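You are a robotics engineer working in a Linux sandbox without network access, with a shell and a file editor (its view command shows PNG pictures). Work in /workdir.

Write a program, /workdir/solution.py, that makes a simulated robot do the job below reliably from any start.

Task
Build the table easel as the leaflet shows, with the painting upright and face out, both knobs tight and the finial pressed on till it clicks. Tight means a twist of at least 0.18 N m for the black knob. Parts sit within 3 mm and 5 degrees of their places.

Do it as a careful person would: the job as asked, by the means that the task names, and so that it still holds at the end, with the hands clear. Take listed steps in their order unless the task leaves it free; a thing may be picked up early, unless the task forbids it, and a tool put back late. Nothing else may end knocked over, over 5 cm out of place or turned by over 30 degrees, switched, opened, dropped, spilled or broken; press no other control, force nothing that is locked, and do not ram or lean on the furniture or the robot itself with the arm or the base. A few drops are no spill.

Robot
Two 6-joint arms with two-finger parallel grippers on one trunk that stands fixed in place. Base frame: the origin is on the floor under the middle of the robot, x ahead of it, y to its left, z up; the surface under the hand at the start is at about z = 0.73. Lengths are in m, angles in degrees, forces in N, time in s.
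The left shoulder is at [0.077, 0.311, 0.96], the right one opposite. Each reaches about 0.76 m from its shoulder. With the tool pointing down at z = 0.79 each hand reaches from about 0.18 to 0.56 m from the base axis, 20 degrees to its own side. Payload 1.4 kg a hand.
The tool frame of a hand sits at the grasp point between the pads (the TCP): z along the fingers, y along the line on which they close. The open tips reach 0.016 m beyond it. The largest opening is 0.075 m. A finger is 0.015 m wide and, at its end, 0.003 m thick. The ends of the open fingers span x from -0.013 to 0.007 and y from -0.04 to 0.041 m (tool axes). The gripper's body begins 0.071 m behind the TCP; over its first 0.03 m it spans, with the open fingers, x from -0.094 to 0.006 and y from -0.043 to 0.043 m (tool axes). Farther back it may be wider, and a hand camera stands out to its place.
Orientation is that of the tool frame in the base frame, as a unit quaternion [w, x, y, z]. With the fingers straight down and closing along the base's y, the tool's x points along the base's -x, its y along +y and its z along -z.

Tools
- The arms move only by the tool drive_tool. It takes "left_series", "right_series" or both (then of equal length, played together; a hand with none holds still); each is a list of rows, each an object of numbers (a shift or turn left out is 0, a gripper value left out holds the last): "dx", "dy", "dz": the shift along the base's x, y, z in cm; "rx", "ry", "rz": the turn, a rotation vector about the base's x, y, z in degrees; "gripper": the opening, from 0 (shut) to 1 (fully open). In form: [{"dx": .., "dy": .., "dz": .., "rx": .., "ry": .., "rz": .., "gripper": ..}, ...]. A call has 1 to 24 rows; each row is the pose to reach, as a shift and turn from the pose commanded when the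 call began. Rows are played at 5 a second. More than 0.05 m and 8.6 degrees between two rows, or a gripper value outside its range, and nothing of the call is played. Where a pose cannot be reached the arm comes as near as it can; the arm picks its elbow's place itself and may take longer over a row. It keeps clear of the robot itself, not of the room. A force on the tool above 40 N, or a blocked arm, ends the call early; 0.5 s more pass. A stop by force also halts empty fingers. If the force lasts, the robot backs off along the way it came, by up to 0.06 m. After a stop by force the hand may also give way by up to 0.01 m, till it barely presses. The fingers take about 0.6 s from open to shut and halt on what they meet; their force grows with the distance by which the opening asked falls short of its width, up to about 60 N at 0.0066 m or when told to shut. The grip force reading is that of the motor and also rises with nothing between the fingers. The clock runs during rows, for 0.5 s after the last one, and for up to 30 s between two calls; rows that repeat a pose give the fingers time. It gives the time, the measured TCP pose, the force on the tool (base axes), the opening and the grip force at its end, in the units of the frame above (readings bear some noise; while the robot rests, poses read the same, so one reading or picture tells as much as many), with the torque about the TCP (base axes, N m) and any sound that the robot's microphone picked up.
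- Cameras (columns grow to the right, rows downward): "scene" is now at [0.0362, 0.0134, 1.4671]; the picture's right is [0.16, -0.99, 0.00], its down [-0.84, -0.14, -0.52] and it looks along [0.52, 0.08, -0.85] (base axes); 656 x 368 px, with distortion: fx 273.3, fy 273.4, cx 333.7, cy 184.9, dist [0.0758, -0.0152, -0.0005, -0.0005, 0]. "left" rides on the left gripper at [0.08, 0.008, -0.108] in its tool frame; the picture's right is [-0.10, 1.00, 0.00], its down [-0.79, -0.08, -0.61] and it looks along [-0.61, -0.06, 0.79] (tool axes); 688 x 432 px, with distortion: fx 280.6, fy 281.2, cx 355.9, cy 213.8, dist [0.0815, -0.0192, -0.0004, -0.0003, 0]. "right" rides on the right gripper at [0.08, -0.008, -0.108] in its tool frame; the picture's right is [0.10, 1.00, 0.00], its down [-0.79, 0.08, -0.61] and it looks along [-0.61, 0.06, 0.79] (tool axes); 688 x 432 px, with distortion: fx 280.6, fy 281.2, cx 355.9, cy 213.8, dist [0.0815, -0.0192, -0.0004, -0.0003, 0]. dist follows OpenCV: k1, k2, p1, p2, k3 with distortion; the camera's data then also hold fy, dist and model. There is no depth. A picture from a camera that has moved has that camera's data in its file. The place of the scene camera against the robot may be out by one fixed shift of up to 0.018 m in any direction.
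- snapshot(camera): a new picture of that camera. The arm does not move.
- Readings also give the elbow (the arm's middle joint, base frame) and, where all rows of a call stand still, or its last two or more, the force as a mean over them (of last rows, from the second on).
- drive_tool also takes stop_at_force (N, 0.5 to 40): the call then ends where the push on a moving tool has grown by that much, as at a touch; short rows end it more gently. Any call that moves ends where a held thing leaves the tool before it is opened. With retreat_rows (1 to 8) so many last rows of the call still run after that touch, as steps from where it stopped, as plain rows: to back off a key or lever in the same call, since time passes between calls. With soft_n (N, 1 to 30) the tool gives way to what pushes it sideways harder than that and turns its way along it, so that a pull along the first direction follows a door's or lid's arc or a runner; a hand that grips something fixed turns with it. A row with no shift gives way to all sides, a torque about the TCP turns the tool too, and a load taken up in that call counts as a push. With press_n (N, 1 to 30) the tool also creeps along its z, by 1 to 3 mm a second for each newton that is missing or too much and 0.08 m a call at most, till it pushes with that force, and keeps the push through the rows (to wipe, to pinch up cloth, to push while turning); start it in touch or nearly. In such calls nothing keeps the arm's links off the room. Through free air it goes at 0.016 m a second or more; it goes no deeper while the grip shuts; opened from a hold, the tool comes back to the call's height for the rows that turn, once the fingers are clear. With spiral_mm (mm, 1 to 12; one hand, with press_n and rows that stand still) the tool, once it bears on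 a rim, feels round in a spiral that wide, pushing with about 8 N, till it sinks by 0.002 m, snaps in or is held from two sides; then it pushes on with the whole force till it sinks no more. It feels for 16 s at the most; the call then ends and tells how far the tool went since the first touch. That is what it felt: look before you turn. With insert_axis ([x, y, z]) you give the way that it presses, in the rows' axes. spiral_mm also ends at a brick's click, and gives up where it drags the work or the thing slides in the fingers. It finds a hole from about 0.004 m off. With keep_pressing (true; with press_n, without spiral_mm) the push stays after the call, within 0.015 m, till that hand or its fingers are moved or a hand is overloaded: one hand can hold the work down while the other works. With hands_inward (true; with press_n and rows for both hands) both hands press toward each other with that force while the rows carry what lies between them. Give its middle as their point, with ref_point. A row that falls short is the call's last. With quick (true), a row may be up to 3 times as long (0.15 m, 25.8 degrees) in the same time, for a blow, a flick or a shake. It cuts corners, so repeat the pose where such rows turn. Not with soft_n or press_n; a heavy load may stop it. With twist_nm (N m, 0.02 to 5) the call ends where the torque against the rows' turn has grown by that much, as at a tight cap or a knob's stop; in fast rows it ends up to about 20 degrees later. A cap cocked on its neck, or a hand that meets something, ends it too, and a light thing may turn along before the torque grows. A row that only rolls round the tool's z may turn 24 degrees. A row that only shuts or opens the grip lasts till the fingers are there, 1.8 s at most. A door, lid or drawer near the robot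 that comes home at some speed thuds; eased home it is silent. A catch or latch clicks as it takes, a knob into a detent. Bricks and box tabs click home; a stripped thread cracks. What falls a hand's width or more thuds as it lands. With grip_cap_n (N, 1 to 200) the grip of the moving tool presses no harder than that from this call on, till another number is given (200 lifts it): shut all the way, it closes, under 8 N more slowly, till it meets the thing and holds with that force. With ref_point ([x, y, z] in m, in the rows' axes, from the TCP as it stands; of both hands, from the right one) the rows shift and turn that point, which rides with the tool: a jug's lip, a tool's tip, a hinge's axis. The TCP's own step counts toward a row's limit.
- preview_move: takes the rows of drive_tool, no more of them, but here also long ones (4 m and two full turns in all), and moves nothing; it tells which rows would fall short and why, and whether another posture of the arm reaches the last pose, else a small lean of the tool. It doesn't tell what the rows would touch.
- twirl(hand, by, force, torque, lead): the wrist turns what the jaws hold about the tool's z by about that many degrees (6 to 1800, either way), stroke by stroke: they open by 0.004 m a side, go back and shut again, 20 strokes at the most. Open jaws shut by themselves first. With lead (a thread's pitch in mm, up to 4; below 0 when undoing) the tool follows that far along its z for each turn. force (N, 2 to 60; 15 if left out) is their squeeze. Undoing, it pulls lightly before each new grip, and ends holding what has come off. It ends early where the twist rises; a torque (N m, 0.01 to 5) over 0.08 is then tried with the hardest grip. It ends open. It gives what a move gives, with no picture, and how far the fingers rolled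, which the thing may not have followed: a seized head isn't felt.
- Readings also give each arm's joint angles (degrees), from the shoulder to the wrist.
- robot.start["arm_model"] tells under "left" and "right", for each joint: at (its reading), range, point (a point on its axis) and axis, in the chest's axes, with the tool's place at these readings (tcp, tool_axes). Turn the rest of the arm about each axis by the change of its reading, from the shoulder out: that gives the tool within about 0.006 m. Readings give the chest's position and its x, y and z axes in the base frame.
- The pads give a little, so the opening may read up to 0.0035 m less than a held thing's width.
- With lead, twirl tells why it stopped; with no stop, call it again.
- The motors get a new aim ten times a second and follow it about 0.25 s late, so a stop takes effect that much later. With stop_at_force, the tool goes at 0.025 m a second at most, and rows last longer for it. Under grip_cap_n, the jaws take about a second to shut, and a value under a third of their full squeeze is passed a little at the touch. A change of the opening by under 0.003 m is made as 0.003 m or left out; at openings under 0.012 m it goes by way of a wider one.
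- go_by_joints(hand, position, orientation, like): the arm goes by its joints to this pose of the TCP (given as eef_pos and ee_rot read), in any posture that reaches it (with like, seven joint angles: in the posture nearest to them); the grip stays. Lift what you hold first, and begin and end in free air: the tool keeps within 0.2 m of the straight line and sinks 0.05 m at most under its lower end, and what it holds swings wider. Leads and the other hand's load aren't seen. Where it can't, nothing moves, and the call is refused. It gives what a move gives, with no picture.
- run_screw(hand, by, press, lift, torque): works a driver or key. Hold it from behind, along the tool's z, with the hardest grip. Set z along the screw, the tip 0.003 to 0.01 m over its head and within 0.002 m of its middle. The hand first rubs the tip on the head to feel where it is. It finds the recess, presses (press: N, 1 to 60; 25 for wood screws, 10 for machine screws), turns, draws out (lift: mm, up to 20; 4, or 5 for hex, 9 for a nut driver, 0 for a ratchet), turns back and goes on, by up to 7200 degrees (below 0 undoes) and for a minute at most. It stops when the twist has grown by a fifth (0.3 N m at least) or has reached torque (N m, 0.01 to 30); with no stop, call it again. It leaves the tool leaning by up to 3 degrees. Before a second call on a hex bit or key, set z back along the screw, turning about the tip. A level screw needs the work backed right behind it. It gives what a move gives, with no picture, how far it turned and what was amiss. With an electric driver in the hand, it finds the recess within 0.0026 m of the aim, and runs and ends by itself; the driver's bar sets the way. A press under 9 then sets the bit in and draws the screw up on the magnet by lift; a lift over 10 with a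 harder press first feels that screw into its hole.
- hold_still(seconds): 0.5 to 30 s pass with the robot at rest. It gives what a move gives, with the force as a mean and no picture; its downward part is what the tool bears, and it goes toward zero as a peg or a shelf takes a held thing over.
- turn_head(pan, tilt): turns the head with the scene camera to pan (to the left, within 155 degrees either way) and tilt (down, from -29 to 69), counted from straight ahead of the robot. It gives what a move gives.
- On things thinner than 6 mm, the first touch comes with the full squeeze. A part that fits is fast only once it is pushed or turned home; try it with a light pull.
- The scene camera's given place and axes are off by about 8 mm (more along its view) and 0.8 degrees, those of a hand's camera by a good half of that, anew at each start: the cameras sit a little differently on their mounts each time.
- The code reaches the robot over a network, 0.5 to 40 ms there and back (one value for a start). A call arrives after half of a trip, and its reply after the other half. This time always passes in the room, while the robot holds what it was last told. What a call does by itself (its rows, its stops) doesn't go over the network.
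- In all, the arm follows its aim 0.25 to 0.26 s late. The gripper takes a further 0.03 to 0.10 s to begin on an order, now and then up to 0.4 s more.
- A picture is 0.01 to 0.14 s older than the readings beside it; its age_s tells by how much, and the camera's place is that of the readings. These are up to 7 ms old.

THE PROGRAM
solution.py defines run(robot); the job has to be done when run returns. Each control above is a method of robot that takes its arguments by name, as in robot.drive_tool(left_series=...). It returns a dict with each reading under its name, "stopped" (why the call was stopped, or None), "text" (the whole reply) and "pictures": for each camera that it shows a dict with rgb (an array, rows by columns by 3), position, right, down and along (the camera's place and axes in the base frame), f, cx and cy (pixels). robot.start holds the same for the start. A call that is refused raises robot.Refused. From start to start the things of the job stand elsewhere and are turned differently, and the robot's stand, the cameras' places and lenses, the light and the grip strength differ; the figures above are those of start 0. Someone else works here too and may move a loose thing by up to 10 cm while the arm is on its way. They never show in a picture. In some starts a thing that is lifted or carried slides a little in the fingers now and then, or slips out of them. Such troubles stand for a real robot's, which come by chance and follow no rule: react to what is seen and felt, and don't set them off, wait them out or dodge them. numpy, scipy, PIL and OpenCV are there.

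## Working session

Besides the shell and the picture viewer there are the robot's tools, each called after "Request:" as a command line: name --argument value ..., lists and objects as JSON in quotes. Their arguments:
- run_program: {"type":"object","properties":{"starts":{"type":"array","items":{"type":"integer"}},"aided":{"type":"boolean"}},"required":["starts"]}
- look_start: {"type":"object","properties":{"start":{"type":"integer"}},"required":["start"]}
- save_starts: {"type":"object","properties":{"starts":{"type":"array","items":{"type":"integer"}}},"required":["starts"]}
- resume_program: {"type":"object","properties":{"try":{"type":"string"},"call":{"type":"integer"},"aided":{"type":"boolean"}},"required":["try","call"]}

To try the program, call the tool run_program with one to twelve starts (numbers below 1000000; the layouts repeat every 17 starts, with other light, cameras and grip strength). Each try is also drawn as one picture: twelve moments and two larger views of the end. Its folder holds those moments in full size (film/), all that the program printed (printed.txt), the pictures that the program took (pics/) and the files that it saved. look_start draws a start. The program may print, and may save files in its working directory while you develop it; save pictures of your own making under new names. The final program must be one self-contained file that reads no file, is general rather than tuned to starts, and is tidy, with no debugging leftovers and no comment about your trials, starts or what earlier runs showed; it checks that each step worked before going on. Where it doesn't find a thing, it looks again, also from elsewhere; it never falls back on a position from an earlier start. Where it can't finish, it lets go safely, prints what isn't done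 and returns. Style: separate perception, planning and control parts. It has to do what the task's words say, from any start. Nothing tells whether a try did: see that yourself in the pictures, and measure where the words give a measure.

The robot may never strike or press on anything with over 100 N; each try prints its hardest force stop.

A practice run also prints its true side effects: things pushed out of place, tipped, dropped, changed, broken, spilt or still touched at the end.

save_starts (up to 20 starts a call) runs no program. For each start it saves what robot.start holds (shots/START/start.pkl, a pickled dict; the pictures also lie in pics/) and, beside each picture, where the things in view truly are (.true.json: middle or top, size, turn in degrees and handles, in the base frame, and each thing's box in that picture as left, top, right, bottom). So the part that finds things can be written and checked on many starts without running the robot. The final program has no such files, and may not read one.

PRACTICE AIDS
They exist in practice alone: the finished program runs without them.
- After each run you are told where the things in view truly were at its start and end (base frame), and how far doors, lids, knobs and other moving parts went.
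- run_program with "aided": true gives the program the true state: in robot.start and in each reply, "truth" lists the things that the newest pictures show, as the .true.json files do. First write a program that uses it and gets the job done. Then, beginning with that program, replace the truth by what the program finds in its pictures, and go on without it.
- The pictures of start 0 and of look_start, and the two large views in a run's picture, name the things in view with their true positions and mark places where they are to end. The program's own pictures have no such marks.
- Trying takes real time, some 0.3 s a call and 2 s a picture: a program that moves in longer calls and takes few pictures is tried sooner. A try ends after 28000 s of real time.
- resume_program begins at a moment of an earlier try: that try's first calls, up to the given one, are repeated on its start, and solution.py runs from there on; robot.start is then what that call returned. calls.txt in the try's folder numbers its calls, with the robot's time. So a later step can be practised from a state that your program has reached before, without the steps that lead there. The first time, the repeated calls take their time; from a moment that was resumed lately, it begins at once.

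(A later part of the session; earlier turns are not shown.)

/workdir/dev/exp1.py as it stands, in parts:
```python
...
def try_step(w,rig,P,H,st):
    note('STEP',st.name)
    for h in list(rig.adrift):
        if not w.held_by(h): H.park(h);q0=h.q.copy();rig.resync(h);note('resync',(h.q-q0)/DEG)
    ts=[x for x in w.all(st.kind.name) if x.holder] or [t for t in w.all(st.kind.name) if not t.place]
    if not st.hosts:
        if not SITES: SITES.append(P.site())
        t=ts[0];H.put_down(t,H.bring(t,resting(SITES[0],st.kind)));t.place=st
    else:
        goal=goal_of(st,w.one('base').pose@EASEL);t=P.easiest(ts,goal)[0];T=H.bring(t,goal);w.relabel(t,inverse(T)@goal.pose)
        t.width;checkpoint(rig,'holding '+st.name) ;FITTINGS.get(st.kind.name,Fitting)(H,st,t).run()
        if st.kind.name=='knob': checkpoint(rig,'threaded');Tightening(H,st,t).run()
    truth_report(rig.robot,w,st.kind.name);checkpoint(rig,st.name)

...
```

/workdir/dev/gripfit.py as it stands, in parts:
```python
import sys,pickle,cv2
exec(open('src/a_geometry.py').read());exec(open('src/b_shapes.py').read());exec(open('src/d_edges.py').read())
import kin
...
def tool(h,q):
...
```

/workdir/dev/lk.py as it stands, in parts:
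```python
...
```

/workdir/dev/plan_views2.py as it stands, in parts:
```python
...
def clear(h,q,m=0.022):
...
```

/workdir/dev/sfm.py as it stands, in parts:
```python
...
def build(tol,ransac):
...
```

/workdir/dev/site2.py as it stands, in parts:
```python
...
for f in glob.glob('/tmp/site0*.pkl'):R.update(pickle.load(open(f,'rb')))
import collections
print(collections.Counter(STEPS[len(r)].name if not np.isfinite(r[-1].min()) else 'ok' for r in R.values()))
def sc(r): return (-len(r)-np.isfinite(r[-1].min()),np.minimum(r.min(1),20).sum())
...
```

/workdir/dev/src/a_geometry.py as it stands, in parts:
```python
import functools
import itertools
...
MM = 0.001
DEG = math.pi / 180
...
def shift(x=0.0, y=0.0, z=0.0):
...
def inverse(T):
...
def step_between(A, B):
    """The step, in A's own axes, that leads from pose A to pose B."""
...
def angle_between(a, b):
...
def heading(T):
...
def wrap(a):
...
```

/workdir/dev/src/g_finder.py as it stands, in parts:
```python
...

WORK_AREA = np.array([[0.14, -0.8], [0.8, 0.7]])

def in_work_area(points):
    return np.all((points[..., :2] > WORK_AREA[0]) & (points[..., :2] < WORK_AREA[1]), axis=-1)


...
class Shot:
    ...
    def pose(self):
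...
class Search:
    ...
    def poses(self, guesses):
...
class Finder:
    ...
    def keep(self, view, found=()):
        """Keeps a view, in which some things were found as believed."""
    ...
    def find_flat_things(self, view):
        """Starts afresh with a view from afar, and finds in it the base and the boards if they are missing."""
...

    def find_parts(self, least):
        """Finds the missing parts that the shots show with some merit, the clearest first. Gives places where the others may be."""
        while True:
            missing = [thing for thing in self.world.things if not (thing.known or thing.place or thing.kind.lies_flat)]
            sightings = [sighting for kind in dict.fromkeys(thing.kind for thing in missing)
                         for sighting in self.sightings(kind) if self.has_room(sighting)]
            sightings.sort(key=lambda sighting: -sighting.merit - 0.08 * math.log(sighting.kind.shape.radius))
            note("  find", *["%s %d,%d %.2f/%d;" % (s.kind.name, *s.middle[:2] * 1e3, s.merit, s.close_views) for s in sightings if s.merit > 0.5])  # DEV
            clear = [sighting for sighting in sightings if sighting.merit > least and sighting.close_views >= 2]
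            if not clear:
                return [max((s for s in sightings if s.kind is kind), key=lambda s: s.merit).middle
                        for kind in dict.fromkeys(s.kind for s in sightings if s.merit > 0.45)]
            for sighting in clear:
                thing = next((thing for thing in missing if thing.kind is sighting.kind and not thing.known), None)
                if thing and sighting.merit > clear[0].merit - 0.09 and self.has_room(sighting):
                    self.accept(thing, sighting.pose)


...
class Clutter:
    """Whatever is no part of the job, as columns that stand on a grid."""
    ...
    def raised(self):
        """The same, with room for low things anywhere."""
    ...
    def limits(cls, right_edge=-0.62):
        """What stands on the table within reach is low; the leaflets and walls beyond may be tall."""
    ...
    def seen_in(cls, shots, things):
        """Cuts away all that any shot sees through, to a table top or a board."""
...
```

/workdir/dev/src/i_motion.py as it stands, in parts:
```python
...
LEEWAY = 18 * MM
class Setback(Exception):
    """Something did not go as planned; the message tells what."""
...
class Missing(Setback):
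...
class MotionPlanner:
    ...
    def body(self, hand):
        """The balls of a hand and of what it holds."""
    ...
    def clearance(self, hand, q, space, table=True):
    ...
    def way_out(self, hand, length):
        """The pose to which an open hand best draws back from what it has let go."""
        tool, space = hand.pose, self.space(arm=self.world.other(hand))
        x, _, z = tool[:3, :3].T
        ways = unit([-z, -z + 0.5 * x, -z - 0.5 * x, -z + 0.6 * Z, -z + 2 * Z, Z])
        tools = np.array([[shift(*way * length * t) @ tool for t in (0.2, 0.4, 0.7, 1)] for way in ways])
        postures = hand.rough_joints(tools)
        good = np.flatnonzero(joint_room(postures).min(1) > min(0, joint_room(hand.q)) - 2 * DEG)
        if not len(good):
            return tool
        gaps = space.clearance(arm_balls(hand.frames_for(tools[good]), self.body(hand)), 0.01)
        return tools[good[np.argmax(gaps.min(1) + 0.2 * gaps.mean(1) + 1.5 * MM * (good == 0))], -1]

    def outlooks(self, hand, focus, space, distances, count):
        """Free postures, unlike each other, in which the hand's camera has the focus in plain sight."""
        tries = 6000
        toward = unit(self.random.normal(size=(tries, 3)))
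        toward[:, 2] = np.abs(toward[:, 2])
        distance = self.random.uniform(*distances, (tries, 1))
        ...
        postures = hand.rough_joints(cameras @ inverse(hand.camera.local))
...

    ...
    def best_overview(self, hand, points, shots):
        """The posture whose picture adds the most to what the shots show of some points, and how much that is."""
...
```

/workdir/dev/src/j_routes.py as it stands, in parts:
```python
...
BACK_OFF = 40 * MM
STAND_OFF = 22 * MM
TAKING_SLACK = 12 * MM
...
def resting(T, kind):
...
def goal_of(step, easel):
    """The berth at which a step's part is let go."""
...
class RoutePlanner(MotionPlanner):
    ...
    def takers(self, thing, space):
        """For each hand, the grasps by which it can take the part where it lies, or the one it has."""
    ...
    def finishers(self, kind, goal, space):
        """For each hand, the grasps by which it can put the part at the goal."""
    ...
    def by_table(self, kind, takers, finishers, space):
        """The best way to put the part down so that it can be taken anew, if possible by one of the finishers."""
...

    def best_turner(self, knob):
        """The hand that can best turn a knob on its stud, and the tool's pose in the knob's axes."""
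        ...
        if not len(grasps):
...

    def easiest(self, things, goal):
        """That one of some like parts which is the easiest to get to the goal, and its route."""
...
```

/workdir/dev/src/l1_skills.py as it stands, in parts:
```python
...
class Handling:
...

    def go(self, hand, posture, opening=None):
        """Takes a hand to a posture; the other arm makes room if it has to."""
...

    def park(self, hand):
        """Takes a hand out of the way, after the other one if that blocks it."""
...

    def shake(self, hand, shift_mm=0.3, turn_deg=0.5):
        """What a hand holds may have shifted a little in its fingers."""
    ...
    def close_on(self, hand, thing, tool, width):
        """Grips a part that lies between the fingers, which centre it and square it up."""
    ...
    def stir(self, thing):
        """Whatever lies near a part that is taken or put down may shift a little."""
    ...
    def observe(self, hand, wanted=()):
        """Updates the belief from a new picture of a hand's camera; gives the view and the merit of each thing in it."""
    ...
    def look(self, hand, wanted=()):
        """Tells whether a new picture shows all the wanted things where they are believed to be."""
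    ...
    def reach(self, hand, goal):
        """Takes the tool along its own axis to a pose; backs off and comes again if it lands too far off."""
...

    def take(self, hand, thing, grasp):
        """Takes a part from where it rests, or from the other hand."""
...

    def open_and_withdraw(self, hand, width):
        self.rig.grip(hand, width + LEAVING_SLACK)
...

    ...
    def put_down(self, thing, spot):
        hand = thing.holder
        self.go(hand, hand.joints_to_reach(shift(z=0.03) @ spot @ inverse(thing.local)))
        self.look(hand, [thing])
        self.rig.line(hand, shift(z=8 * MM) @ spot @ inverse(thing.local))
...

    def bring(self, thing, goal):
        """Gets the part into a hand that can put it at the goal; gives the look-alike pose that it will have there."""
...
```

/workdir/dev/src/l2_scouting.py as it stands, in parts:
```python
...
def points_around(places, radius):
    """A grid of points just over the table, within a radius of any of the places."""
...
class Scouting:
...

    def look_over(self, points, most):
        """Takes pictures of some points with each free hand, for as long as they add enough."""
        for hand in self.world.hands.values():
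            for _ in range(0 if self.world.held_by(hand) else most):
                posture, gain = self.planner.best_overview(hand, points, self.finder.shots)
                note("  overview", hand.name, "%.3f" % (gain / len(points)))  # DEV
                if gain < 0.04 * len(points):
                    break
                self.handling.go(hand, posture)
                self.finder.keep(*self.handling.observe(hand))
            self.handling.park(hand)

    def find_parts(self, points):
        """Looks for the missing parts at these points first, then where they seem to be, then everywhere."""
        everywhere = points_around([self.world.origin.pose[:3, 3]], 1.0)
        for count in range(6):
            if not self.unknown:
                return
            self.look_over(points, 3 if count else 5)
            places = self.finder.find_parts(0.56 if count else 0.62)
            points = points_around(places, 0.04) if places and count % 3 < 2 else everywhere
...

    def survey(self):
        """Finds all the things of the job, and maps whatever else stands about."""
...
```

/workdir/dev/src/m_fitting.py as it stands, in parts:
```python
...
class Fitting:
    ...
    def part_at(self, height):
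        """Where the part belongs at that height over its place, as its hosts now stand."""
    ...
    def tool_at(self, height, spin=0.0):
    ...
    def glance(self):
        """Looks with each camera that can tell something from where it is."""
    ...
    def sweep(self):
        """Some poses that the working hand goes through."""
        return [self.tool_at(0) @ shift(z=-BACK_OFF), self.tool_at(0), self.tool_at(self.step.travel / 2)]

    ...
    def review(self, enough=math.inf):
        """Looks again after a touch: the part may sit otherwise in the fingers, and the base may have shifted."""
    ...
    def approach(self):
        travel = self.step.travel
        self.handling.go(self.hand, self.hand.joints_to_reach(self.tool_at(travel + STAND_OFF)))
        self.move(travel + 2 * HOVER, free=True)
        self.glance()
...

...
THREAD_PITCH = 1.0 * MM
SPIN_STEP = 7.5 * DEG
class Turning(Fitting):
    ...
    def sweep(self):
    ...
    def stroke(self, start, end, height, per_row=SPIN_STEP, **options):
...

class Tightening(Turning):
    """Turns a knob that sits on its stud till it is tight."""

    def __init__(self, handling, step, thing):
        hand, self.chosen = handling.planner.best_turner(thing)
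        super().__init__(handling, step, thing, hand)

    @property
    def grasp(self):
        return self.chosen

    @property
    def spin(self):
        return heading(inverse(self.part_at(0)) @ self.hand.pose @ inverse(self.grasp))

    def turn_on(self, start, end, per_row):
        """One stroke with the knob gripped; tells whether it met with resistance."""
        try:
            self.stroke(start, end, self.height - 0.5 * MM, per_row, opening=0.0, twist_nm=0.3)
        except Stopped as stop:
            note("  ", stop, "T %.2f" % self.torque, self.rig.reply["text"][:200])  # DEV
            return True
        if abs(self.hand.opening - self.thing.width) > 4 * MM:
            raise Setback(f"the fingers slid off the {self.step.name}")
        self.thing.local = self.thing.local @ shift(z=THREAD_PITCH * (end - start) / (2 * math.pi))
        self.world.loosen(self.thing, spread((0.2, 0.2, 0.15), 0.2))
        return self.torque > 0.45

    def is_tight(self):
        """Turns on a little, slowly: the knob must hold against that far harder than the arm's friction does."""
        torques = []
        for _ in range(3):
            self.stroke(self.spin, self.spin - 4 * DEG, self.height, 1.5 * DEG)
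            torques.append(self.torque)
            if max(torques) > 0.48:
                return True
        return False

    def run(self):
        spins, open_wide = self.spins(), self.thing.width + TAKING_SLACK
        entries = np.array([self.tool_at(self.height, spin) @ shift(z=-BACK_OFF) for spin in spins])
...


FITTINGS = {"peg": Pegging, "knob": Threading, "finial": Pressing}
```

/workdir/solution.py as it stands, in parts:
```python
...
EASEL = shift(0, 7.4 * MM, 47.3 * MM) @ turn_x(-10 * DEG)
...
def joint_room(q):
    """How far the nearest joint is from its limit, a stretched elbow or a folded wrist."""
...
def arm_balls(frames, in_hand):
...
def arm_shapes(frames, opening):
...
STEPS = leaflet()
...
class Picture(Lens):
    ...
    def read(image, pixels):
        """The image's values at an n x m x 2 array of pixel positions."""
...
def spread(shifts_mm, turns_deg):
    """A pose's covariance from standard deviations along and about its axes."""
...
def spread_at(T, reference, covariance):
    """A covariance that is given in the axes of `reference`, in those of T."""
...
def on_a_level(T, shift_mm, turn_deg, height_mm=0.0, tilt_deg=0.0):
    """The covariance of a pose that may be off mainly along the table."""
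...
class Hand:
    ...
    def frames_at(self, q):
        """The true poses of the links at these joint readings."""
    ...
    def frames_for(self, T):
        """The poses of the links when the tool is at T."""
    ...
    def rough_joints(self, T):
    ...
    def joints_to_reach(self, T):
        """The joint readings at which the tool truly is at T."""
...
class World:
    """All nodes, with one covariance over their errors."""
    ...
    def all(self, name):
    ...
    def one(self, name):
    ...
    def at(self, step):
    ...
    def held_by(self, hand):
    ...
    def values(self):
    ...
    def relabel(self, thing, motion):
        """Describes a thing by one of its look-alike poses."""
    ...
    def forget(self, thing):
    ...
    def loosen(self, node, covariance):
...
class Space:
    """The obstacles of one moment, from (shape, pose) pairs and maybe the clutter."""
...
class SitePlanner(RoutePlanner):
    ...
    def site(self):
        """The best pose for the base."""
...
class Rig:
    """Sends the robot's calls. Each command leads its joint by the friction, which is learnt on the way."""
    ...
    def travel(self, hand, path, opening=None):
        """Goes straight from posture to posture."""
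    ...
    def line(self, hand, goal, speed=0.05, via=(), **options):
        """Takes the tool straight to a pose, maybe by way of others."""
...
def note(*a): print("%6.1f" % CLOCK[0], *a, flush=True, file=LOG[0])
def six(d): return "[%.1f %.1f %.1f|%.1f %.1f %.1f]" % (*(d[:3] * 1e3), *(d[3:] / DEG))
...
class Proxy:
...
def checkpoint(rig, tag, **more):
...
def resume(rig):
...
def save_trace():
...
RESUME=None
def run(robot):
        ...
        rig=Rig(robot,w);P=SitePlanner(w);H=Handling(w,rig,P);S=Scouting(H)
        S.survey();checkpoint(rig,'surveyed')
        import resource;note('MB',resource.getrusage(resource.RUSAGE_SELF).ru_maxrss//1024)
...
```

```bash
cd /workdir/dev && python - <<'EOF'
p='src/g_finder.py';s=open(p).read()
s=s.replace("WORK_AREA = np.array([[0.14, -0.8], [0.8, 0.7]])","WORK_AREA = np.array([[0.14, -0.8], [0.8, 0.76]])\nFARTHEST_PART = 0.72")
s=s.replace("return np.all((points[..., :2] > WORK_AREA[0]) & (points[..., :2] < WORK_AREA[1]), axis=-1)","return np.all((points[..., :2] > WORK_AREA[0]) & (points[..., :2] < (FARTHEST_PART, WORK_AREA[1, 1])), axis=-1)")
open(p,'w').write(s)

p='src/i_motion.py';s=open(p).read()
old=s[s.index("        tools = np.array([[shift(*way * length * t)"):s.index("    def outlooks(")]
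new='''        for share in (1, 0.7, 0.45):
            tools = np.array([[shift(*way * share * length * t) @ tool for t in (0.2, 0.4, 0.7, 1)] for way in ways])
            good = np.flatnonzero(joint_room(hand.rough_joints(tools)).min(1) > min(2 * DEG, joint_room(hand.q) - 0.7 * DEG))
            if len(good):
                gaps = space.clearance(arm_balls(hand.frames_for(tools[good]), self.body(hand)), 0.01)
                return tools[good[np.argmax(gaps.min(1) + 0.2 * gaps.mean(1) + 1.5 * MM * (good == 0))], -1]
        return tool

    def in_the_way(self, hand, tools):
        """Whether the other arm is too near to where this one would be with its tool at some poses."""
        other, frames = self.world.other(hand), hand.frames_for(np.array(tools))
        balls = arm_balls(frames[np.isfinite(frames).all((1, 2, 3))], self.body(hand))
        return Space(arm_shapes(other.frames, other.opening)).clearance(balls, table=False).min(initial=1) < LEEWAY

'''
s=s.replace(old,new);open(p,'w').write(s)

p='src/l1_skills.py';s=open(p).read()
old=s[s.index("    def go(self"):s.index("    def park(self")]
new='''    def make_room(self, hand, tools):
        """Takes the other arm away if it is too near to some poses of this one's tool."""
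        other = self.world.other(hand)
        if not self.world.held_by(other) and self.planner.in_the_way(hand, tools):
            self.park(other)

    def go(self, hand, posture, opening=None):
        """Takes a hand to a posture; the other arm makes room if it has to."""
        other = self.world.other(hand)
        self.make_room(hand, hand.frames_at(posture)[6:])
        path = self.planner.path(hand, posture)
        if path is None and not self.world.held_by(other):
            self.park(other)
            path = self.planner.path(hand, posture)
        if path is None:
            raise Setback(f"the {hand.name} arm has no free way")
        self.rig.travel(hand, path, opening)
        self.shake(hand)

'''
s=s.replace(old,new)
old=s[s.index("    def take(self, hand, thing, grasp):"):s.index("    def open_and_withdraw")]
new='''    def seize(self, hand, thing, tool, width):
        """Brings the fingers round a part, looking twice on the way, and shuts them."""
        self.go(hand, hand.joints_to_reach(thing.pose @ tool @ shift(z=-BACK_OFF)), width + TAKING_SLACK)
        for back in (BACK_OFF, 0.6 * BACK_OFF):
            if not thing.parent:
                self.world.loosen(thing, on_a_level(thing.pose, 0.7, 0.5, 0.3, 0.5))
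            if not self.look(hand, [thing]):
                raise Missing(thing)
            self.rig.line(hand, thing.pose @ tool @ shift(z=0.4 * BACK_OFF - back))
        self.reach(hand, thing.pose @ tool)
        self.close_on(hand, thing, tool, width)

    def take(self, hand, thing, grasp):
        """Takes a part from where it rests, or from the other hand."""
        giver, held_before = thing.holder, thing.width
        self.seize(hand, thing, grasp.tool[0], grasp.width[0])
        if giver:
            self.open_and_withdraw(giver, held_before)
        else:
            self.stir(thing)
            self.rig.line(hand, shift(*resting(thing.pose, thing.kind).clear) @ hand.pose)
        self.look(hand, [thing])

'''
s=s.replace(old,new)
s=s.replace('''        hand = thing.holder
        self.go(hand, hand.joints_to_reach(shift(z=0.03) @ spot''','''        hand = thing.holder
        self.make_room(hand, [spot @ inverse(thing.local)])
        self.go(hand, hand.joints_to_reach(shift(z=0.03) @ spot''')
open(p,'w').write(s)

p='src/l2_scouting.py';s=open(p).read()
old=s[s.index("    def look_over(self"):s.index("    def find_parts(self")]
new='''    def look_over(self, points, most):
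        """Takes pictures of some points with each free hand, as long as they add enough. Forgets loose parts that are gone."""
        merits = collections.defaultdict(list)
        for hand in self.world.hands.values():
            for _ in range(0 if self.world.held_by(hand) else most):
                posture, gain = self.planner.best_overview(hand, points, self.finder.shots)
                note("  overview", hand.name, "%.3f" % (gain / len(points)))  # DEV
                if gain < 0.04 * len(points):
                    break
                self.handling.go(hand, posture)
                view, found = self.handling.observe(hand)
                self.finder.keep(view, found)
                for thing in found:
                    merits[thing].append(found[thing])
            self.handling.park(hand)
        for thing in merits:
            if len(merits[thing]) >= 2 and not (any(merits[thing]) or thing.parent or thing.kind.lies_flat):
                self.world.forget(thing)

'''
s=s.replace(old,new)
old=s[s.index("    def survey(self"):]
new='''    def park_hands(self):
        for hand in self.world.hands.values():
            self.handling.park(hand)

    def survey(self):
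        """Finds all the things of the job, and maps whatever else stands about."""
        self.world.clutter = Clutter(Clutter.limits())
        self.park_hands()
        self.find_flat_things()
        self.world.clutter = Clutter.seen_in(self.finder.shots, self.world.things).raised()
        self.find_parts(points_around([self.world.one(name).middle for name in ("tray", "board")], 0.25))
        self.world.clutter = Clutter.seen_in(self.finder.shots, self.world.things)
        self.finder.shots = []

    def find_again(self, places):
        """Finds the things that were forgotten, beginning round some places. Meanwhile the hands keep well over the table."""
        clutter, self.world.clutter = self.world.clutter, self.world.clutter.raised()
        try:
            self.find_flat_things()
            self.find_parts(points_around(places, 0.11))
        finally:
            self.world.clutter, self.finder.shots = clutter, []
'''
s=s.replace(old,new);open(p,'w').write(s)

p='src/a_geometry.py';s=open(p).read()
s=s.replace("import functools","import collections\nimport functools",1);open(p,'w').write(s)

p='src/m_fitting.py';s=open(p).read()
s=s.replace("        return [self.tool_at(0) @ shift(z=-BACK_OFF), self.tool_at(0), self.tool_at(self.step.travel / 2)]",
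"        heights = np.linspace(0, self.step.travel + STAND_OFF, 2 + int(self.step.travel / 0.05))\n        return [self.tool_at(0) @ shift(z=-BACK_OFF)] + [self.tool_at(height) for height in heights]")
s=s.replace('''        travel = self.step.travel
        self.handling.go(self.hand, self.hand.joints_to_reach(self.tool_at(travel + STAND_OFF)))''','''        travel = self.step.travel
        self.handling.make_room(self.hand, self.sweep())
        self.handling.go(self.hand, self.hand.joints_to_reach(self.tool_at(travel + STAND_OFF)))''')
old=s[s.index("class Tightening"):s.index("FITTINGS =")]
new='''class Tightening(Turning):
    """Turns a knob that sits on its stud till it is tight."""

    TIGHT = 0.26

    def __init__(self, handling, step, thing):
        hand, self.chosen, _ = handling.planner.best_finisher(thing)
        super().__init__(handling, step, thing, hand)
        self.free_torques, self.turned = [0.17], 0.0

    @property
    def grasp(self):
        return self.chosen

    @property
    def spin(self):
        return heading(inverse(self.part_at(0)) @ self.hand.pose @ inverse(self.grasp))

    @property
    def holds_against(self):
        """Whether the twist is well over that of the knob's free turning."""
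        return self.torque > np.median(self.free_torques) + self.TIGHT

    def turn_on(self, start, end):
        """One stroke with the knob gripped, slower near its seat; tells whether it met with resistance."""
        per_row, twist = (SPIN_STEP, 0.3) if self.height > 1.8 * MM else (3.5 * DEG, 0.22)
        try:
            self.stroke(start, end, self.height - 0.5 * MM, per_row, opening=0.0, twist_nm=twist)
            resisted = self.holds_against
        except Stopped as stop:
            note("  ", stop, "T %.2f" % self.torque)  # DEV
            resisted = True
        if abs(self.hand.opening - self.thing.width) > 4 * MM:
            raise Setback(f"the fingers slid off the {self.step.name}")
        angle = (start - end) / 2 - wrap(self.spin - (start + end) / 2)
        self.turned += max(angle, 20 * DEG)
        self.free_torques += [] if resisted else [self.torque]
        self.thing.local = self.thing.local @ shift(z=-THREAD_PITCH * angle / (2 * math.pi))
        self.world.loosen(self.thing, spread((0.2, 0.2, 0.15), 0.2))
        return resisted

    def is_tight(self):
        """Turns on a little, slowly: the knob must hold against that."""
        start = self.spin
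        for angle in (2.5, 4.5, 6.5, 9):
            self.stroke(self.spin, start - angle * DEG, self.height, 1.5 * DEG)
            if self.holds_against:
                return True
        return False

    def screw_down(self, spins):
        for count in itertools.count():
            self.stroke(spins.mean() + wrap(self.spin - spins.mean()), spins[0], self.height, opening=self.thing.width + TAKING_SLACK)
            if count % 3 == 0:
                self.review()
            if self.turn_on(spins[0], spins[-1]) and self.is_tight():
                return
            if self.turned > 9 * 2 * math.pi:
                raise Setback(f"the {self.step.name} does not come tight")

    def leave(self):
        """Lets go and looks: the easel may have turned about the stud."""
        self.handling.open_and_withdraw(self.hand, self.thing.width + 5 * MM)
        self.world.loosen(self.base, spread_at(self.base.pose, pose(None, self.thing.middle), spread((2, 2, 0), (0, 0, 3))))
        self.handling.look(self.hand, [self.thing])
        self.review(0.4 * MM)

    def run(self):
        spins = self.spins()
        entries = np.array([self.tool_at(self.height, spin) @ shift(z=-BACK_OFF) for spin in spins])
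        entry = np.argmax(joint_room(self.hand.rough_joints(entries)))
        note("spins", spins[[0, -1]] / DEG, self.hand.name, "tilt", angle_between(self.grasp[:3, 2], -Z) / DEG, self.grasp[:3, 3] * 1e3)  # DEV
        self.handling.park(self.watcher)
        self.handling.go(self.hand, self.hand.joints_to_reach(entries[entry]), self.thing.width + TAKING_SLACK)
        self.glance()
        try:
            self.rig.line(self.hand, self.tool_at(self.height, spins[entry]))
            self.screw_down(spins)
        finally:
            self.leave()
        if self.height > 2 * MM:
            raise Setback(f"the {self.step.name} binds above its seat")
        self.thing.fast = True


'''
s=s.replace(old,new)
open(p,'w').write(s)

p='src/j_routes.py';s=open(p).read()
old=s[s.index("    def best_turner"):s.index("    def easiest")]
new='''    def best_finisher(self, thing):
        """The hand that can best work on a part that sits in the easel, the tool's pose in the part's axes, and the width."""
        goal = goal_of(thing.place, self.world.one("base").pose @ EASEL)
        hand, grasps = min(self.finishers(thing.kind, goal, self.space(without=thing)).items(),
                           key=lambda pair: pair[1].cost.min(initial=np.inf))
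        if not len(grasps):
            raise Setback(f"no hand can reach the {thing.place.name}")
        return hand, grasps.tool[0], grasps.width[0]

'''
s=s.replace(old,new);open(p,'w').write(s)
EOF
cat > src/n_job.py <<'EOF'
# ======================================================================
# Control, part 6: the whole job
# ======================================================================

class Job:
    TRIES = 6

    def __init__(self, robot):
        self.world = World()
        self.rig, self.planner = Rig(robot, self.world), SitePlanner(self.world)
        self.handling = Handling(self.world, self.rig, self.planner)
        self.scouting = Scouting(self.handling)
        self.base, self.site, self.last_places = self.world.one("base"), None, []

    def is_done(self, step):
        thing = self.world.at(step)
        return bool(thing and thing.known and (thing.fast or step.kind.name not in ("knob", "finial")))

    def stand_base(self, step):
        """Sets the base where the arms reach all of the easel."""
        if self.site is None:
            self.site = self.planner.site()
        off = step_between(self.site, self.base.pose)
        if self.base.holder or np.linalg.norm(off[:3]) > 8 * MM or np.linalg.norm(off[3:]) > 4 * DEG:
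            self.handling.put_down(self.base, self.handling.bring(self.base, resting(self.site, step.kind)))
        self.base.place = step

    def fit(self, step):
        if not self.world.at(step):
            spare = [thing for thing in self.world.all(step.kind.name) if not thing.place]
            goal = goal_of(step, self.base.pose @ EASEL)
            thing = next((thing for thing in spare if thing.holder), None) or self.planner.easiest(spare, goal)[0]
            self.world.relabel(thing, inverse(self.handling.bring(thing, goal)) @ goal.pose)
            checkpoint(self.rig, "holding " + step.name)  # DEV
            FITTINGS.get(step.kind.name, Fitting)(self.handling, step, thing).run()
        if step.kind.name == "knob":
            checkpoint(self.rig, "threaded")  # DEV
            Tightening(self.handling, step, self.world.at(step)).run()

    def recover(self, setback):
        """Takes the hands back, and forgets a thing that is not where it was believed to be."""
        thing = setback.thing if isinstance(setback, Missing) else None
        hand = thing and thing.holder
        if hand and not isinstance(setback, Slipped) and abs(hand.opening - thing.width) < 4.5 * MM:
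            self.handling.shake(hand, 3, 5)
        elif thing:
            self.last_places = [thing.middle]
            if hand:
                self.world.forget(thing)
                self.handling.open_and_withdraw(hand, thing.width)
            self.scouting.park_hands()
            self.world.forget(thing)
            thing.place = thing.place if thing is self.base else None

    def work_at(self, step):
        """Does a step, if need be in several tries."""
        setback = None
        for _ in range(self.TRIES):
            note("STEP", step.name)  # DEV
            try:
                if setback:
                    self.recover(setback)
                if self.scouting.unknown:
                    self.scouting.find_again(self.last_places)
                (self.fit if step.hosts else self.stand_base)(step)
                checkpoint(self.rig, step.name, site=self.site)  # DEV
                return
            except Setback as trouble:
                setback = trouble
                print(f"{step.name}: {setback}")
                note("SETBACK", setback)  # DEV
        raise setback

    def let_go(self):
        """Puts down whatever a hand still holds, and takes both hands clear."""
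        for thing in self.world.things:
            if thing.holder:
                space = self.planner.space(without=thing)
                route = self.planner.by_table(thing.kind, self.planner.takers(thing, space), {}, space)
                if route:
                    self.handling.put_down(thing, route.pose)
        self.scouting.park_hands()

    def run(self):
        try:
            if not self.world.clutter:  # DEV
                self.scouting.survey()  # DEV
                checkpoint(self.rig, "surveyed")  # DEV
            for step in STEPS:
                if not self.is_done(step):
                    self.work_at(step)
        except Setback as setback:
            print(f"Giving up: {setback}")
        try:
            self.let_go()
        except Setback as setback:
            print(f"The hands are not clear: {setback}")
        undone = [step.name for step in STEPS if not self.is_done(step)]
        print("Not done: " + ", ".join(undone) if undone else "The easel is built.")
EOF
cat > r5.py <<'EOF'
def run(robot):
    try:
        job=Job(Proxy(robot));job.world.logged=True
        if RESUME: job.site=resume(job.rig).get('site')
        job.run();checkpoint(job.rig,'end')
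        for st in STEPS[1:]:
            t=job.world.at(st)
            if t: note('FINAL',st.name,six(step_between(job.base.pose@EASEL@st.place,t.pose)))
    except Exception: traceback.print_exc(file=__import__('sys').stdout)
    save_trace()
EOF
sed -i '/truth_report/d' src/m_fitting.py
python build.py r5.py && python -m pyflakes ../solution.py 2>/dev/null | head
```

```text
3341 lines
```

Request:
run_program --starts '[0,1,2,4]'

```text
start 0: the program ran to its end; ended at 905 s after 499 calls; force stops 0; side effects: none; picture: runs/026_start0/film.png
truly, at the start (base frame, m): easel base middle [0.535, 0.11, 0.756], turned -178.0 degrees; easel upright middle [0.531, 0.245, 0.752], turned -91.0 degrees; stop peg middle [0.433, -0.109, 0.749], turned -90.0 degrees; brass collar middle [0.539, -0.242, 0.74], turned -20.0 degrees; easel upright middle [0.532, 0.299, 0.752], turned -91.0 degrees; stop peg middle [0.433, -0.159, 0.749], turned -90.0 degrees; brass collar middle [0.565, -0.194, 0.74], turned -63.0 degrees; easel mast middle [0.534, 0.355, 0.752], turned -91.0 degrees; easel ledge middle [0.539, 0.519, 0.754], turned 26.0 degrees; top rail middle [0.529, 0.418, 0.751], turned -1.0 degrees; landscape painting middle [0.533, -0.309, 0.791], turned 180.0 degrees; canvas holder middle [0.63, -0.139, 0.746], turned 90.0 degrees; black knob middle [0.592, -0.267, 0.744], turned -49.0 degrees; black knob middle [0.436, -0.248, 0.744], turned -159.0 degrees; walnut finial middle [0.399, -0.396, 0.741], turned 69.0 degrees; red team shirt middle [0.516, -0.489, 0.765], its own corners (two of the hem, then the upper outer ends) [[0.436, -0.483, 0.732], [0.515, -0.463, 0.731], [0.534, -0.587, 0.731], [0.456, -0.416, 0.733]], the middle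 of its top edge [0.608, -0.541, 0.732], 18% lying open
truly, at the end (base frame, m): easel base middle [0.425, 0.065, 0.756], turned -169.0 degrees; easel upright middle [0.365, 0.028, 0.869], turned -169.0 degrees; brass collar middle [0.37, 0.008, 0.98], turned -9.0 degrees; easel upright middle [0.494, 0.054, 0.869], turned -169.0 degrees; brass collar middle [0.499, 0.033, 0.979], turned -6.0 degrees; easel mast middle [0.43, 0.041, 0.87], turned -169.0 degrees; easel ledge middle [0.426, 0.058, 0.815], turned -169.0 degrees; top rail middle [0.434, 0.022, 0.968], turned 11.0 degrees; landscape painting middle [0.429, 0.056, 0.874], turned -169.0 degrees; canvas holder middle [0.432, 0.037, 0.93], turned -169.0 degrees; black knob middle [0.592, -0.267, 0.744], turned -49.0 degrees; black knob middle [0.327, 0.21, 0.738], turned -52.0 degrees; walnut finial middle [0.399, -0.396, 0.741], turned 69.0 degrees; ribbed parts board middle [0.529, 0.372, 0.737], turned -91.0 degrees; shipping label middle [0.383, 0.661, 0.805], turned -90.0 degrees; label feeder middle [0.409, 0.661, 0.767], turned -90.0 degrees
left knob: the right arm cannot reach that far
left knob: the right arm cannot reach that far
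left knob: the right arm cannot reach that far
left knob: the right arm cannot reach that far
left knob: the right arm cannot reach that far
left knob: the right arm cannot reach that far
Giving up: the right arm cannot reach that far
The hands are not clear: the knob is not where it was
Not done: left knob, right knob, finial

start 1: the program ran to its end; ended at 411 s after 195 calls; force stops 0; side effects: te post is still touched; picture: runs/026_start1/film.png
truly, at the start (base frame, m): easel base middle [0.52, 0.063, 0.756], turned 80.0 degrees; easel upright middle [0.549, 0.236, 0.752], turned -86.0 degrees; stop peg middle [0.433, -0.109, 0.749], turned -90.0 degrees; brass collar middle [0.517, -0.147, 0.74], turned 167.0 degrees; easel upright middle [0.545, 0.289, 0.752], turned -86.0 degrees; stop peg middle [0.433, -0.159, 0.749], turned -90.0 degrees; brass collar middle [0.394, -0.249, 0.74], turned -120.0 degrees; easel mast middle [0.542, 0.345, 0.752], turned -86.0 degrees; easel ledge middle [0.595, 0.516, 0.752], turned 34.0 degrees; top rail middle [0.531, 0.408, 0.751], turned 4.0 degrees; landscape painting middle [0.533, -0.309, 0.791], turned 180.0 degrees; canvas holder middle [0.63, -0.139, 0.746], turned 90.0 degrees; black knob middle [0.485, -0.225, 0.744], turned -34.0 degrees; walnut finial middle [0.365, -0.392, 0.741], turned 95.0 degrees; shipping label middle [0.383, 0.661, 0.805], turned -90.0 degrees; fittings board middle [0.533, -0.209, 0.745], turned -90.0 degrees
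truly, at the end (base frame, m): easel base middle [0.308, 0.032, 0.756], turned -180.0 degrees; easel upright middle [0.33, -0.414, 0.986], turned 91.0 degrees; stop peg middle [0.433, -0.109, 0.749], turned -90.0 degrees; brass collar middle [0.517, -0.147, 0.74], turned 167.0 degrees; easel upright middle [0.374, 0.008, 0.869], turned -180.0 degrees; stop peg middle [0.433, -0.159, 0.749], turned -90.0 degrees; brass collar middle [0.394, -0.249, 0.74], turned -120.0 degrees; easel mast middle [0.308, 0.008, 0.87], turned -180.0 degrees; easel ledge middle [0.595, 0.516, 0.752], turned 34.0 degrees; top rail middle [0.531, 0.408, 0.751], turned 4.0 degrees; landscape painting middle [0.533, -0.309, 0.791], turned 180.0 degrees; canvas holder middle [0.63, -0.139, 0.746], turned 90.0 degrees; black knob middle [0.485, -0.225, 0.744], turned -34.0 degrees; walnut finial middle [0.365, -0.392, 0.741], turned 95.0 degrees; shipping label middle [0.383, 0.661, 0.805], turned -90.0 degrees; red team shirt middle [0.516, -0.489, 0.765], its own corners (two of the hem, then the upper outer ends) [[0.436, -0.483, 0.732], [0.515, -0.463, 0.731], [0.534, -0.587, 0.731], [0.456, -0.416, 0.733]], the middle of its top edge [0.608, -0.541, 0.732], 18% lying open
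left upright: the upright slipped out of the fingers
right upright: the upright is not where it was
right upright: the upright is not where it was
right upright: the right arm did not get where it was sent
right upright: the right arm did not get where it was sent
right upright: the right arm did not get where it was sent
right upright: the right arm did not get where it was sent
Giving up: the right arm did not get where it was sent
Not done: right upright, left peg, right peg, ledge, painting, holder, rail, left collar, right collar, left knob, right knob, finial

start 2: the program ran to its end; ended at 1844 s after 869 calls; force stops 0; side effects: none; picture: runs/026_start2/film.png
truly, at the start (base frame, m): easel base middle [0.532, 0.004, 0.756], turned 9.0 degrees; easel upright middle [0.588, 0.183, 0.752], turned -90.0 degrees; stop peg middle [0.483, -0.159, 0.749], turned -90.0 degrees; brass collar middle [0.542, -0.262, 0.74], turned 96.0 degrees; easel upright middle [0.588, 0.237, 0.752], turned -90.0 degrees; stop peg middle [0.483, -0.209, 0.749], turned -90.0 degrees; brass collar middle [0.423, -0.34, 0.734], turned -17.0 degrees; easel mast middle [0.589, 0.293, 0.752], turned -90.0 degrees; easel ledge middle [0.525, 0.456, 0.753], turned 159.0 degrees; top rail middle [0.583, 0.356, 0.751], turned 0.0 degrees; landscape painting middle [0.583, -0.359, 0.791], turned 180.0 degrees; canvas holder middle [0.68, -0.189, 0.746], turned 90.0 degrees; black knob middle [0.556, -0.139, 0.744], turned 26.0 degrees; black knob middle [0.651, -0.253, 0.744], turned -123.0 degrees; walnut finial middle [0.591, -0.285, 0.747], turned -3.0 degrees; shipping label middle [0.433, 0.611, 0.805], turned -90.0 degrees
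truly, at the end (base frame, m): easel base middle [0.351, -0.003, 0.756], turned 155.0 degrees; easel upright middle [0.4, -0.053, 0.869], turned -25.0 degrees; stop peg middle [0.283, 0.007, 0.797], turned -40.0 degrees; brass collar middle [0.392, -0.072, 0.979], turned 162.0 degrees; easel upright middle [0.281, 0.003, 0.869], turned -25.0 degrees; stop peg middle [0.406, -0.042, 0.799], turned -23.0 degrees; brass collar middle [0.272, -0.015, 0.98], turned 35.0 degrees; easel mast middle [0.34, -0.026, 0.87], turned -25.0 degrees; easel ledge middle [0.348, -0.01, 0.815], turned 155.0 degrees; top rail middle [0.332, -0.042, 0.968], turned -25.0 degrees; landscape painting middle [0.346, -0.011, 0.874], turned 155.0 degrees; canvas holder middle [0.339, -0.029, 0.931], turned 155.0 degrees; black knob middle [0.391, -0.074, 0.992], turned 120.0 degrees; black knob middle [0.272, -0.018, 0.992], turned -36.0 degrees; walnut finial middle [0.33, -0.048, 1.001], turned -57.0 degrees; shipping label middle [0.433, 0.611, 0.805], turned -90.0 degrees
mast: the mast slipped out of the fingers
mast: the mast slipped out of the fingers
left peg: the peg is not where it was
ledge: the ledge is not where it was
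The easel is built.

start 4: the program ran to its end; ended at 1603 s after 758 calls; force stops 0; side effects: none; picture: runs/026_start4/film.png
truly, at the start (base frame, m): easel base middle [0.475, -0.034, 0.756], turned -74.0 degrees; easel upright middle [0.516, 0.144, 0.752], turned -95.0 degrees; stop peg middle [0.433, -0.209, 0.749], turned -90.0 degrees; brass collar middle [0.378, -0.316, 0.737], turned 0.0 degrees; easel upright middle [0.52, 0.198, 0.752], turned -95.0 degrees; stop peg middle [0.433, -0.259, 0.749], turned -90.0 degrees; brass collar middle [0.549, -0.368, 0.74], turned 132.0 degrees; easel mast middle [0.526, 0.254, 0.752], turned -95.0 degrees; easel ledge middle [0.494, 0.398, 0.754], turned -8.0 degrees; top rail middle [0.525, 0.317, 0.751], turned -5.0 degrees; landscape painting middle [0.533, -0.409, 0.791], turned 180.0 degrees; canvas holder middle [0.63, -0.239, 0.746], turned 90.0 degrees; black knob middle [0.588, -0.324, 0.744], turned -165.0 degrees; black knob middle [0.374, -0.23, 0.741], turned 128.0 degrees; walnut finial middle [0.574, -0.227, 0.747], turned -167.0 degrees; shipping label middle [0.383, 0.561, 0.805], turned -90.0 degrees
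truly, at the end (base frame, m): easel base middle [0.415, 0.077, 0.762], turned 132.0 degrees; easel upright middle [0.346, 0.103, 0.873], turned 132.0 degrees; brass collar middle [0.323, 0.083, 0.981], turned -161.0 degrees; easel upright middle [0.435, 0.006, 0.873], turned 132.0 degrees; brass collar middle [0.413, -0.015, 0.981], turned 151.0 degrees; easel mast middle [0.39, 0.054, 0.874], turned 132.0 degrees; easel ledge middle [0.407, 0.069, 0.82], turned 132.0 degrees; top rail middle [0.37, 0.036, 0.97], turned -48.0 degrees; landscape painting middle [0.39, 0.077, 0.879], turned 132.0 degrees; canvas holder middle [0.384, 0.048, 0.934], turned 132.0 degrees; black knob middle [0.411, -0.016, 0.993], turned -118.0 degrees; black knob middle [0.316, -0.009, 0.738], turned -91.0 degrees; walnut finial middle [0.575, -0.232, 0.747], turned -100.0 degrees; shipping label middle [0.383, 0.561, 0.805], turned -90.0 degrees; label feeder middle [0.409, 0.561, 0.767], turned -90.0 degrees; red team shirt middle [0.516, -0.589, 0.765], its own corners (two of the hem, then the upper outer ends) [[0.436, -0.583, 0.732], [0.515, -0.563, 0.731], [0.534, -0.687, 0.731], [0.456, -0.516, 0.733]], the middle of its top edge [0.608, -0.641, 0.732], 18% lying open
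right knob: the left arm did not get where it was sent
right knob: the left arm did not get where it was sent
right knob: the right arm was stopped: out of reach, approached as far as the arm can: row 2 (row 2: joint 4 at its end (1 is at the shoulder); short by 0.008 m and 5.0 degrees)
right knob: the left arm did not get where it was sent
right knob: the left arm did not get where it was sent
right knob: the fingers slid off the right knob
Giving up: the fingers slid off the right knob
Not done: right knob, finial
```

View /workdir/runs/026_start2/film.png

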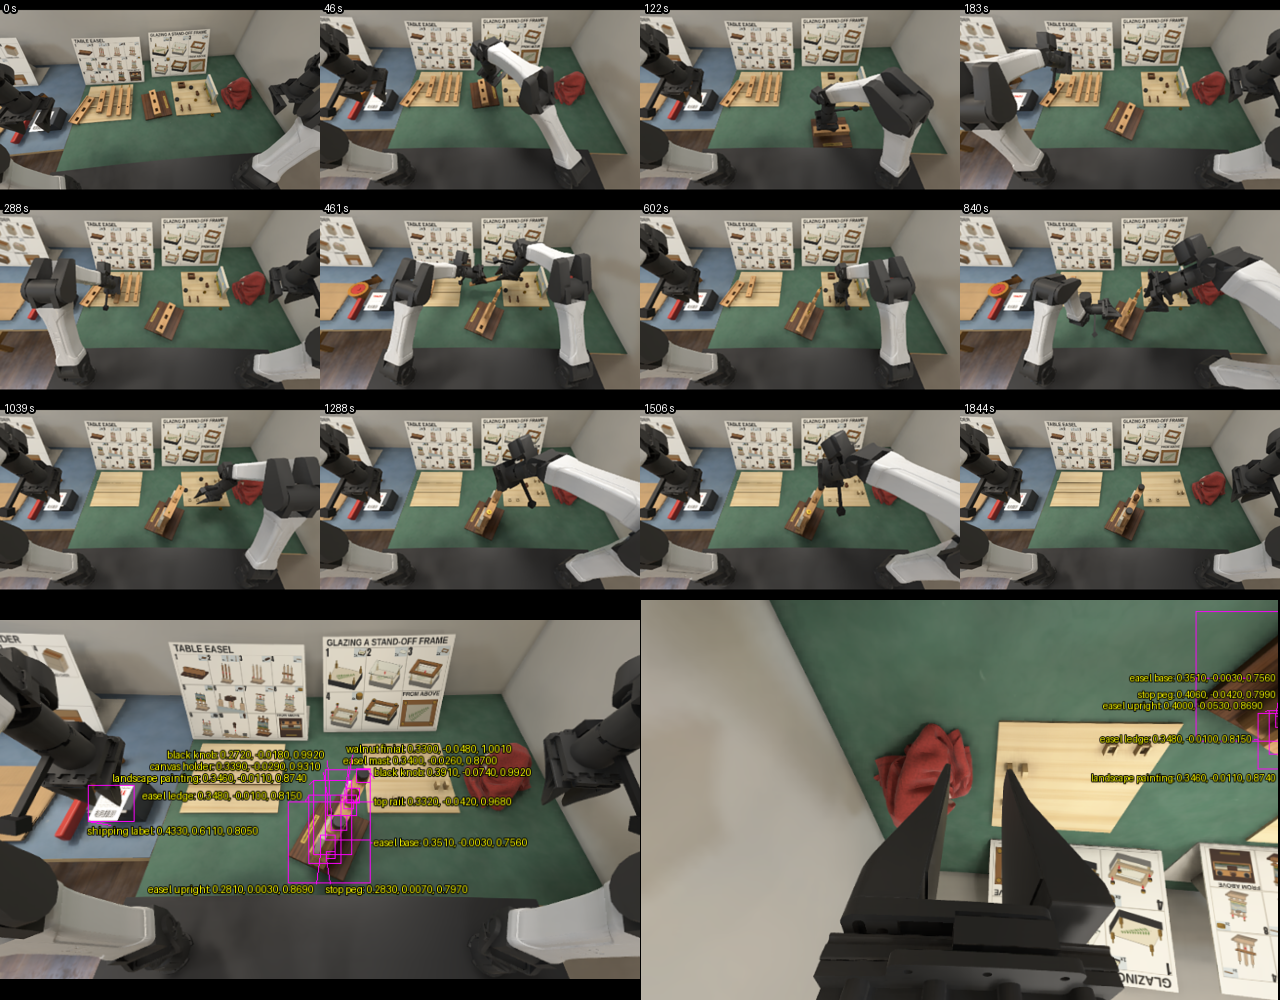

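```bash
cd /workdir
cd dev; python sv.py 026_start0 026_start1 026_start2 026_start4; grep FINAL ../runs/026_start2/log.txt | cut -c14- | tr '\n' ';'; echo; grep -n "STEP left knob" -A22 ../runs/026_start0/log.txt | cut -c1-200 | head -40; tail -8 ../runs/026_start0/log.txt | cut -c1-100 | head -1
```

```text
026_start0
   [-8. -1. -0.] upright 1,1,-0 t90/90; upright 1,1,-0 t90/90; mast 1,0,0 t91/90; peg -0,1,-0 t90/90; peg -0,0,-0 t89/90; ledge 2,0,0 t0/0; painting -0,0,-0 t0/0; holder -0,-0,-0 t180/180; rail 1,0,1 t2/0; collar -0,0,0 t0/0; collar -1,0,0 t0/0; knob -1,0,-0 t0/0; knob -1,-0,-1 t0/0; finial -1,1,1 t82/81
026_start1
   [-8. -3. -0.] upright -0,1,0 t90/90; !!upright -30,-3,-0 t90/90; mast 0,1,-0 t90/90; peg 0,0,-0 t90/90; peg 1,0,0 t90/90; ledge 3,1,-1 t6/6; painting 1,-0,-0 t0/0; holder 0,0,-0 t180/180; rail 1,-1,-0 t0/0; collar -0,-0,0 t1/0; collar -0,-0,0 t9/0; knob 1,0,-0 t1/0; !!knob 91,-132,-0 t0/0; finial 1,0,1 t82/81
026_start2
   [ 7.  1. -0.] upright 1,0,-0 t90/90; upright 0,-0,-0 t90/90; mast 1,1,-0 t90/90; peg -0,-0,-0 t90/90; peg -1,-0,-0 t90/90; ledge 2,2,-1 t3/5; painting -1,-0,-0 t0/0; holder -0,-1,-0 t180/180; rail 1,1,-0 t0/0; collar -0,-0,0 t0/0; collar -0,-0,1 t0/0; knob 0,-0,-1 t0/0; knob 0,-1,-1 t0/0; finial -0,-0,0 t82/83
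026_start4
   [ 9. -4. -1.] !!upright 1,12,-0 t90/90; !!upright 2,12,-0 t90/90; !!mast 1,11,1 t90/90; peg -1,0,-1 t89/90; peg -1,-0,-0 t90/90; !!ledge 4,11,0 t0/0; painting -3,-1,0 t0/0; holder -0,-1,-0 t179/180; !!rail 4,10,-0 t0/0; collar -2,-0,0 t16/18; collar -2,-1,0 t0/0; knob -1,-1,-0 t1/0; knob -2,-0,-3 t0/13; finial -0,-1,1 t82/83
mast [-0.7 0.4 0.5|-0.3 0.2 0.2];left upright [0.0 -0.1 0.3|-0.4 0.0 -0.2];right upright [-1.6 -0.2 0.1|-0.4 0.4 0.1];left peg [0.2 0.1 -0.6|-0.2 0.1 0.1];right peg [-0.1 -0.5 0.4|-0.3 -0.1 -0.0];ledge [-0.1 0.9 -0.0|2.6 0.3 -0.0];painting [1.0 0.6 -1.2|0.0 0.0 -0.2];holder [-0.4 1.9 -0.7|-0.4 -0.0 -0.1];rail [0.6 1.3 0.2|-0.4 -0.1 -0.2];left collar [-1.0 3.3 -0.1|-0.9 -0.4 -0.1];right collar [0.5 1.1 0.0|-1.4 -0.5 -0.1];left knob [0.1 1.3 0.5|0.6 0.5 0.1];right knob [-0.4 1.2 0.7|-0.3 0.1 0.5];finial [-0.1 1.8 0.7|-0.4 0.2 0.2];
522: 865.0 STEP left knob
523- 865.0  route knob 3.4 right goal [-4. -7. 18.] [ 0.4   0.69 -0.61] [-0.87  0.5  -0.  ] [0.49 0.03 0.98]
524- 879.1   look right #484 4 bad: [] [('knob', 0.92, '[0.5 0.1 0.2|0.2 -0.1 -0.1]')]
525- 881.1   look right #486 4 bad: [] [('knob', 0.86, '[0.0 -0.1 -0.1|0.0 -0.0 -0.1]')]
526- 884.7   reach [-0.2 0.5 -0.5|-0.3 0.1 0.1]
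527- 885.7   grip 0.026 0.028 60.4
528- 887.8   look right #491 4 bad: [] [('knob', 0.87, '[-0.2 -0.2 0.5|-0.5 0.3 0.1]')]
529- 887.8  route knob 1.8 right goal [-4. -7. 18.] [ 0.4   0.69 -0.6 ] [-0.87  0.5   0.  ] [0.49 0.03 0.98]
530- 887.8 CHECKPOINT 491 holding left knob
531- 887.8 SETBACK the right arm cannot reach that far
532: 887.8 STEP left knob
533- 887.8  route knob 1.8 right goal [-0.  8. 18.] [-0.  -0.8 -0.6] [ 1. -0.  0.] [0.49 0.03 0.98]
534- 887.8 CHECKPOINT 491 holding left knob
535- 887.8 SETBACK the right arm cannot reach that far
536: 887.8 STEP left knob
537- 887.8  route knob 1.8 right goal [-0.  8. 18.] [-0.  -0.8 -0.6] [ 1. -0.  0.] [0.49 0.03 0.98]
538- 887.8 CHECKPOINT 491 holding left knob
539- 887.8 SETBACK the right arm cannot reach that far
540: 887.8 STEP left knob
541- 887.8  route knob 1.8 right goal [-0.  8. 18.] [-0.  -0.8 -0.6] [ 1. -0.  0.] [0.49 0.03 0.98]
542- 887.8 CHECKPOINT 491 holding left knob
543- 887.8 SETBACK the right arm cannot reach that far
544: 887.8 STEP left knob
545- 887.8  route knob 1.8 right goal [-0.  8. 18.] [-0.  -0.8 -0.6] [ 1. -0.  0.] [0.49 0.03 0.98]
546- 887.8 CHECKPOINT 491 holding left knob
547- 887.8 SETBACK the right arm cannot reach that far
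548: 887.8 STEP left knob
549- 887.8  route knob 1.8 right goal [-0.  8. 18.] [-0.  -0.8 -0.6] [ 1. -0.  0.] [0.49 0.03 0.98]
550- 887.8 CHECKPOINT 491 holding left knob
551- 887.8 SETBACK the right arm cannot reach that far
552- 897.3   look right #494 3 bad: [] [('knob', 0.8, '[-0.1 -0.3 -0.0|0.3 -0.0 0.1]')]
553- 901.5   put down [0.0 -0.1 -0.1|-0.5 -0.0 -0.0]
554- 905.0   look right #499 4 bad: ['knob'] [('knob', 0.0, '[-1.0 0.5 -0.0|0.1 0.2 -0.1]')]
555- 905.0 CHECKPOINT 499 end
556- 905.0 FINAL mast [0.2 -0.0 0.2|-0.3 -0.2 0.1]
557- 905.0 FINAL left upright [-0.1 -0.6 0.1|-0.4 -0.1 0.0]
558- 905.0 FINAL right upright [0.1 -0.4 -0.2|0.0 -0.2 0.2]
559- 905.0 FINAL left peg [-0.1 0.1 0.4|-0.6 -0.2 -0.1]
560- 905.0 FINAL right peg [-0.2 0.2 0.6|-0.4 -0.3 0.0]
561- 905.0 FINAL ledge [-0.1 0.8 -0.4|0.8 -0.1 -0.1]
 905.0 FINAL left peg [-0.1 0.1 0.4|-0.6 -0.2 -0.1]
```

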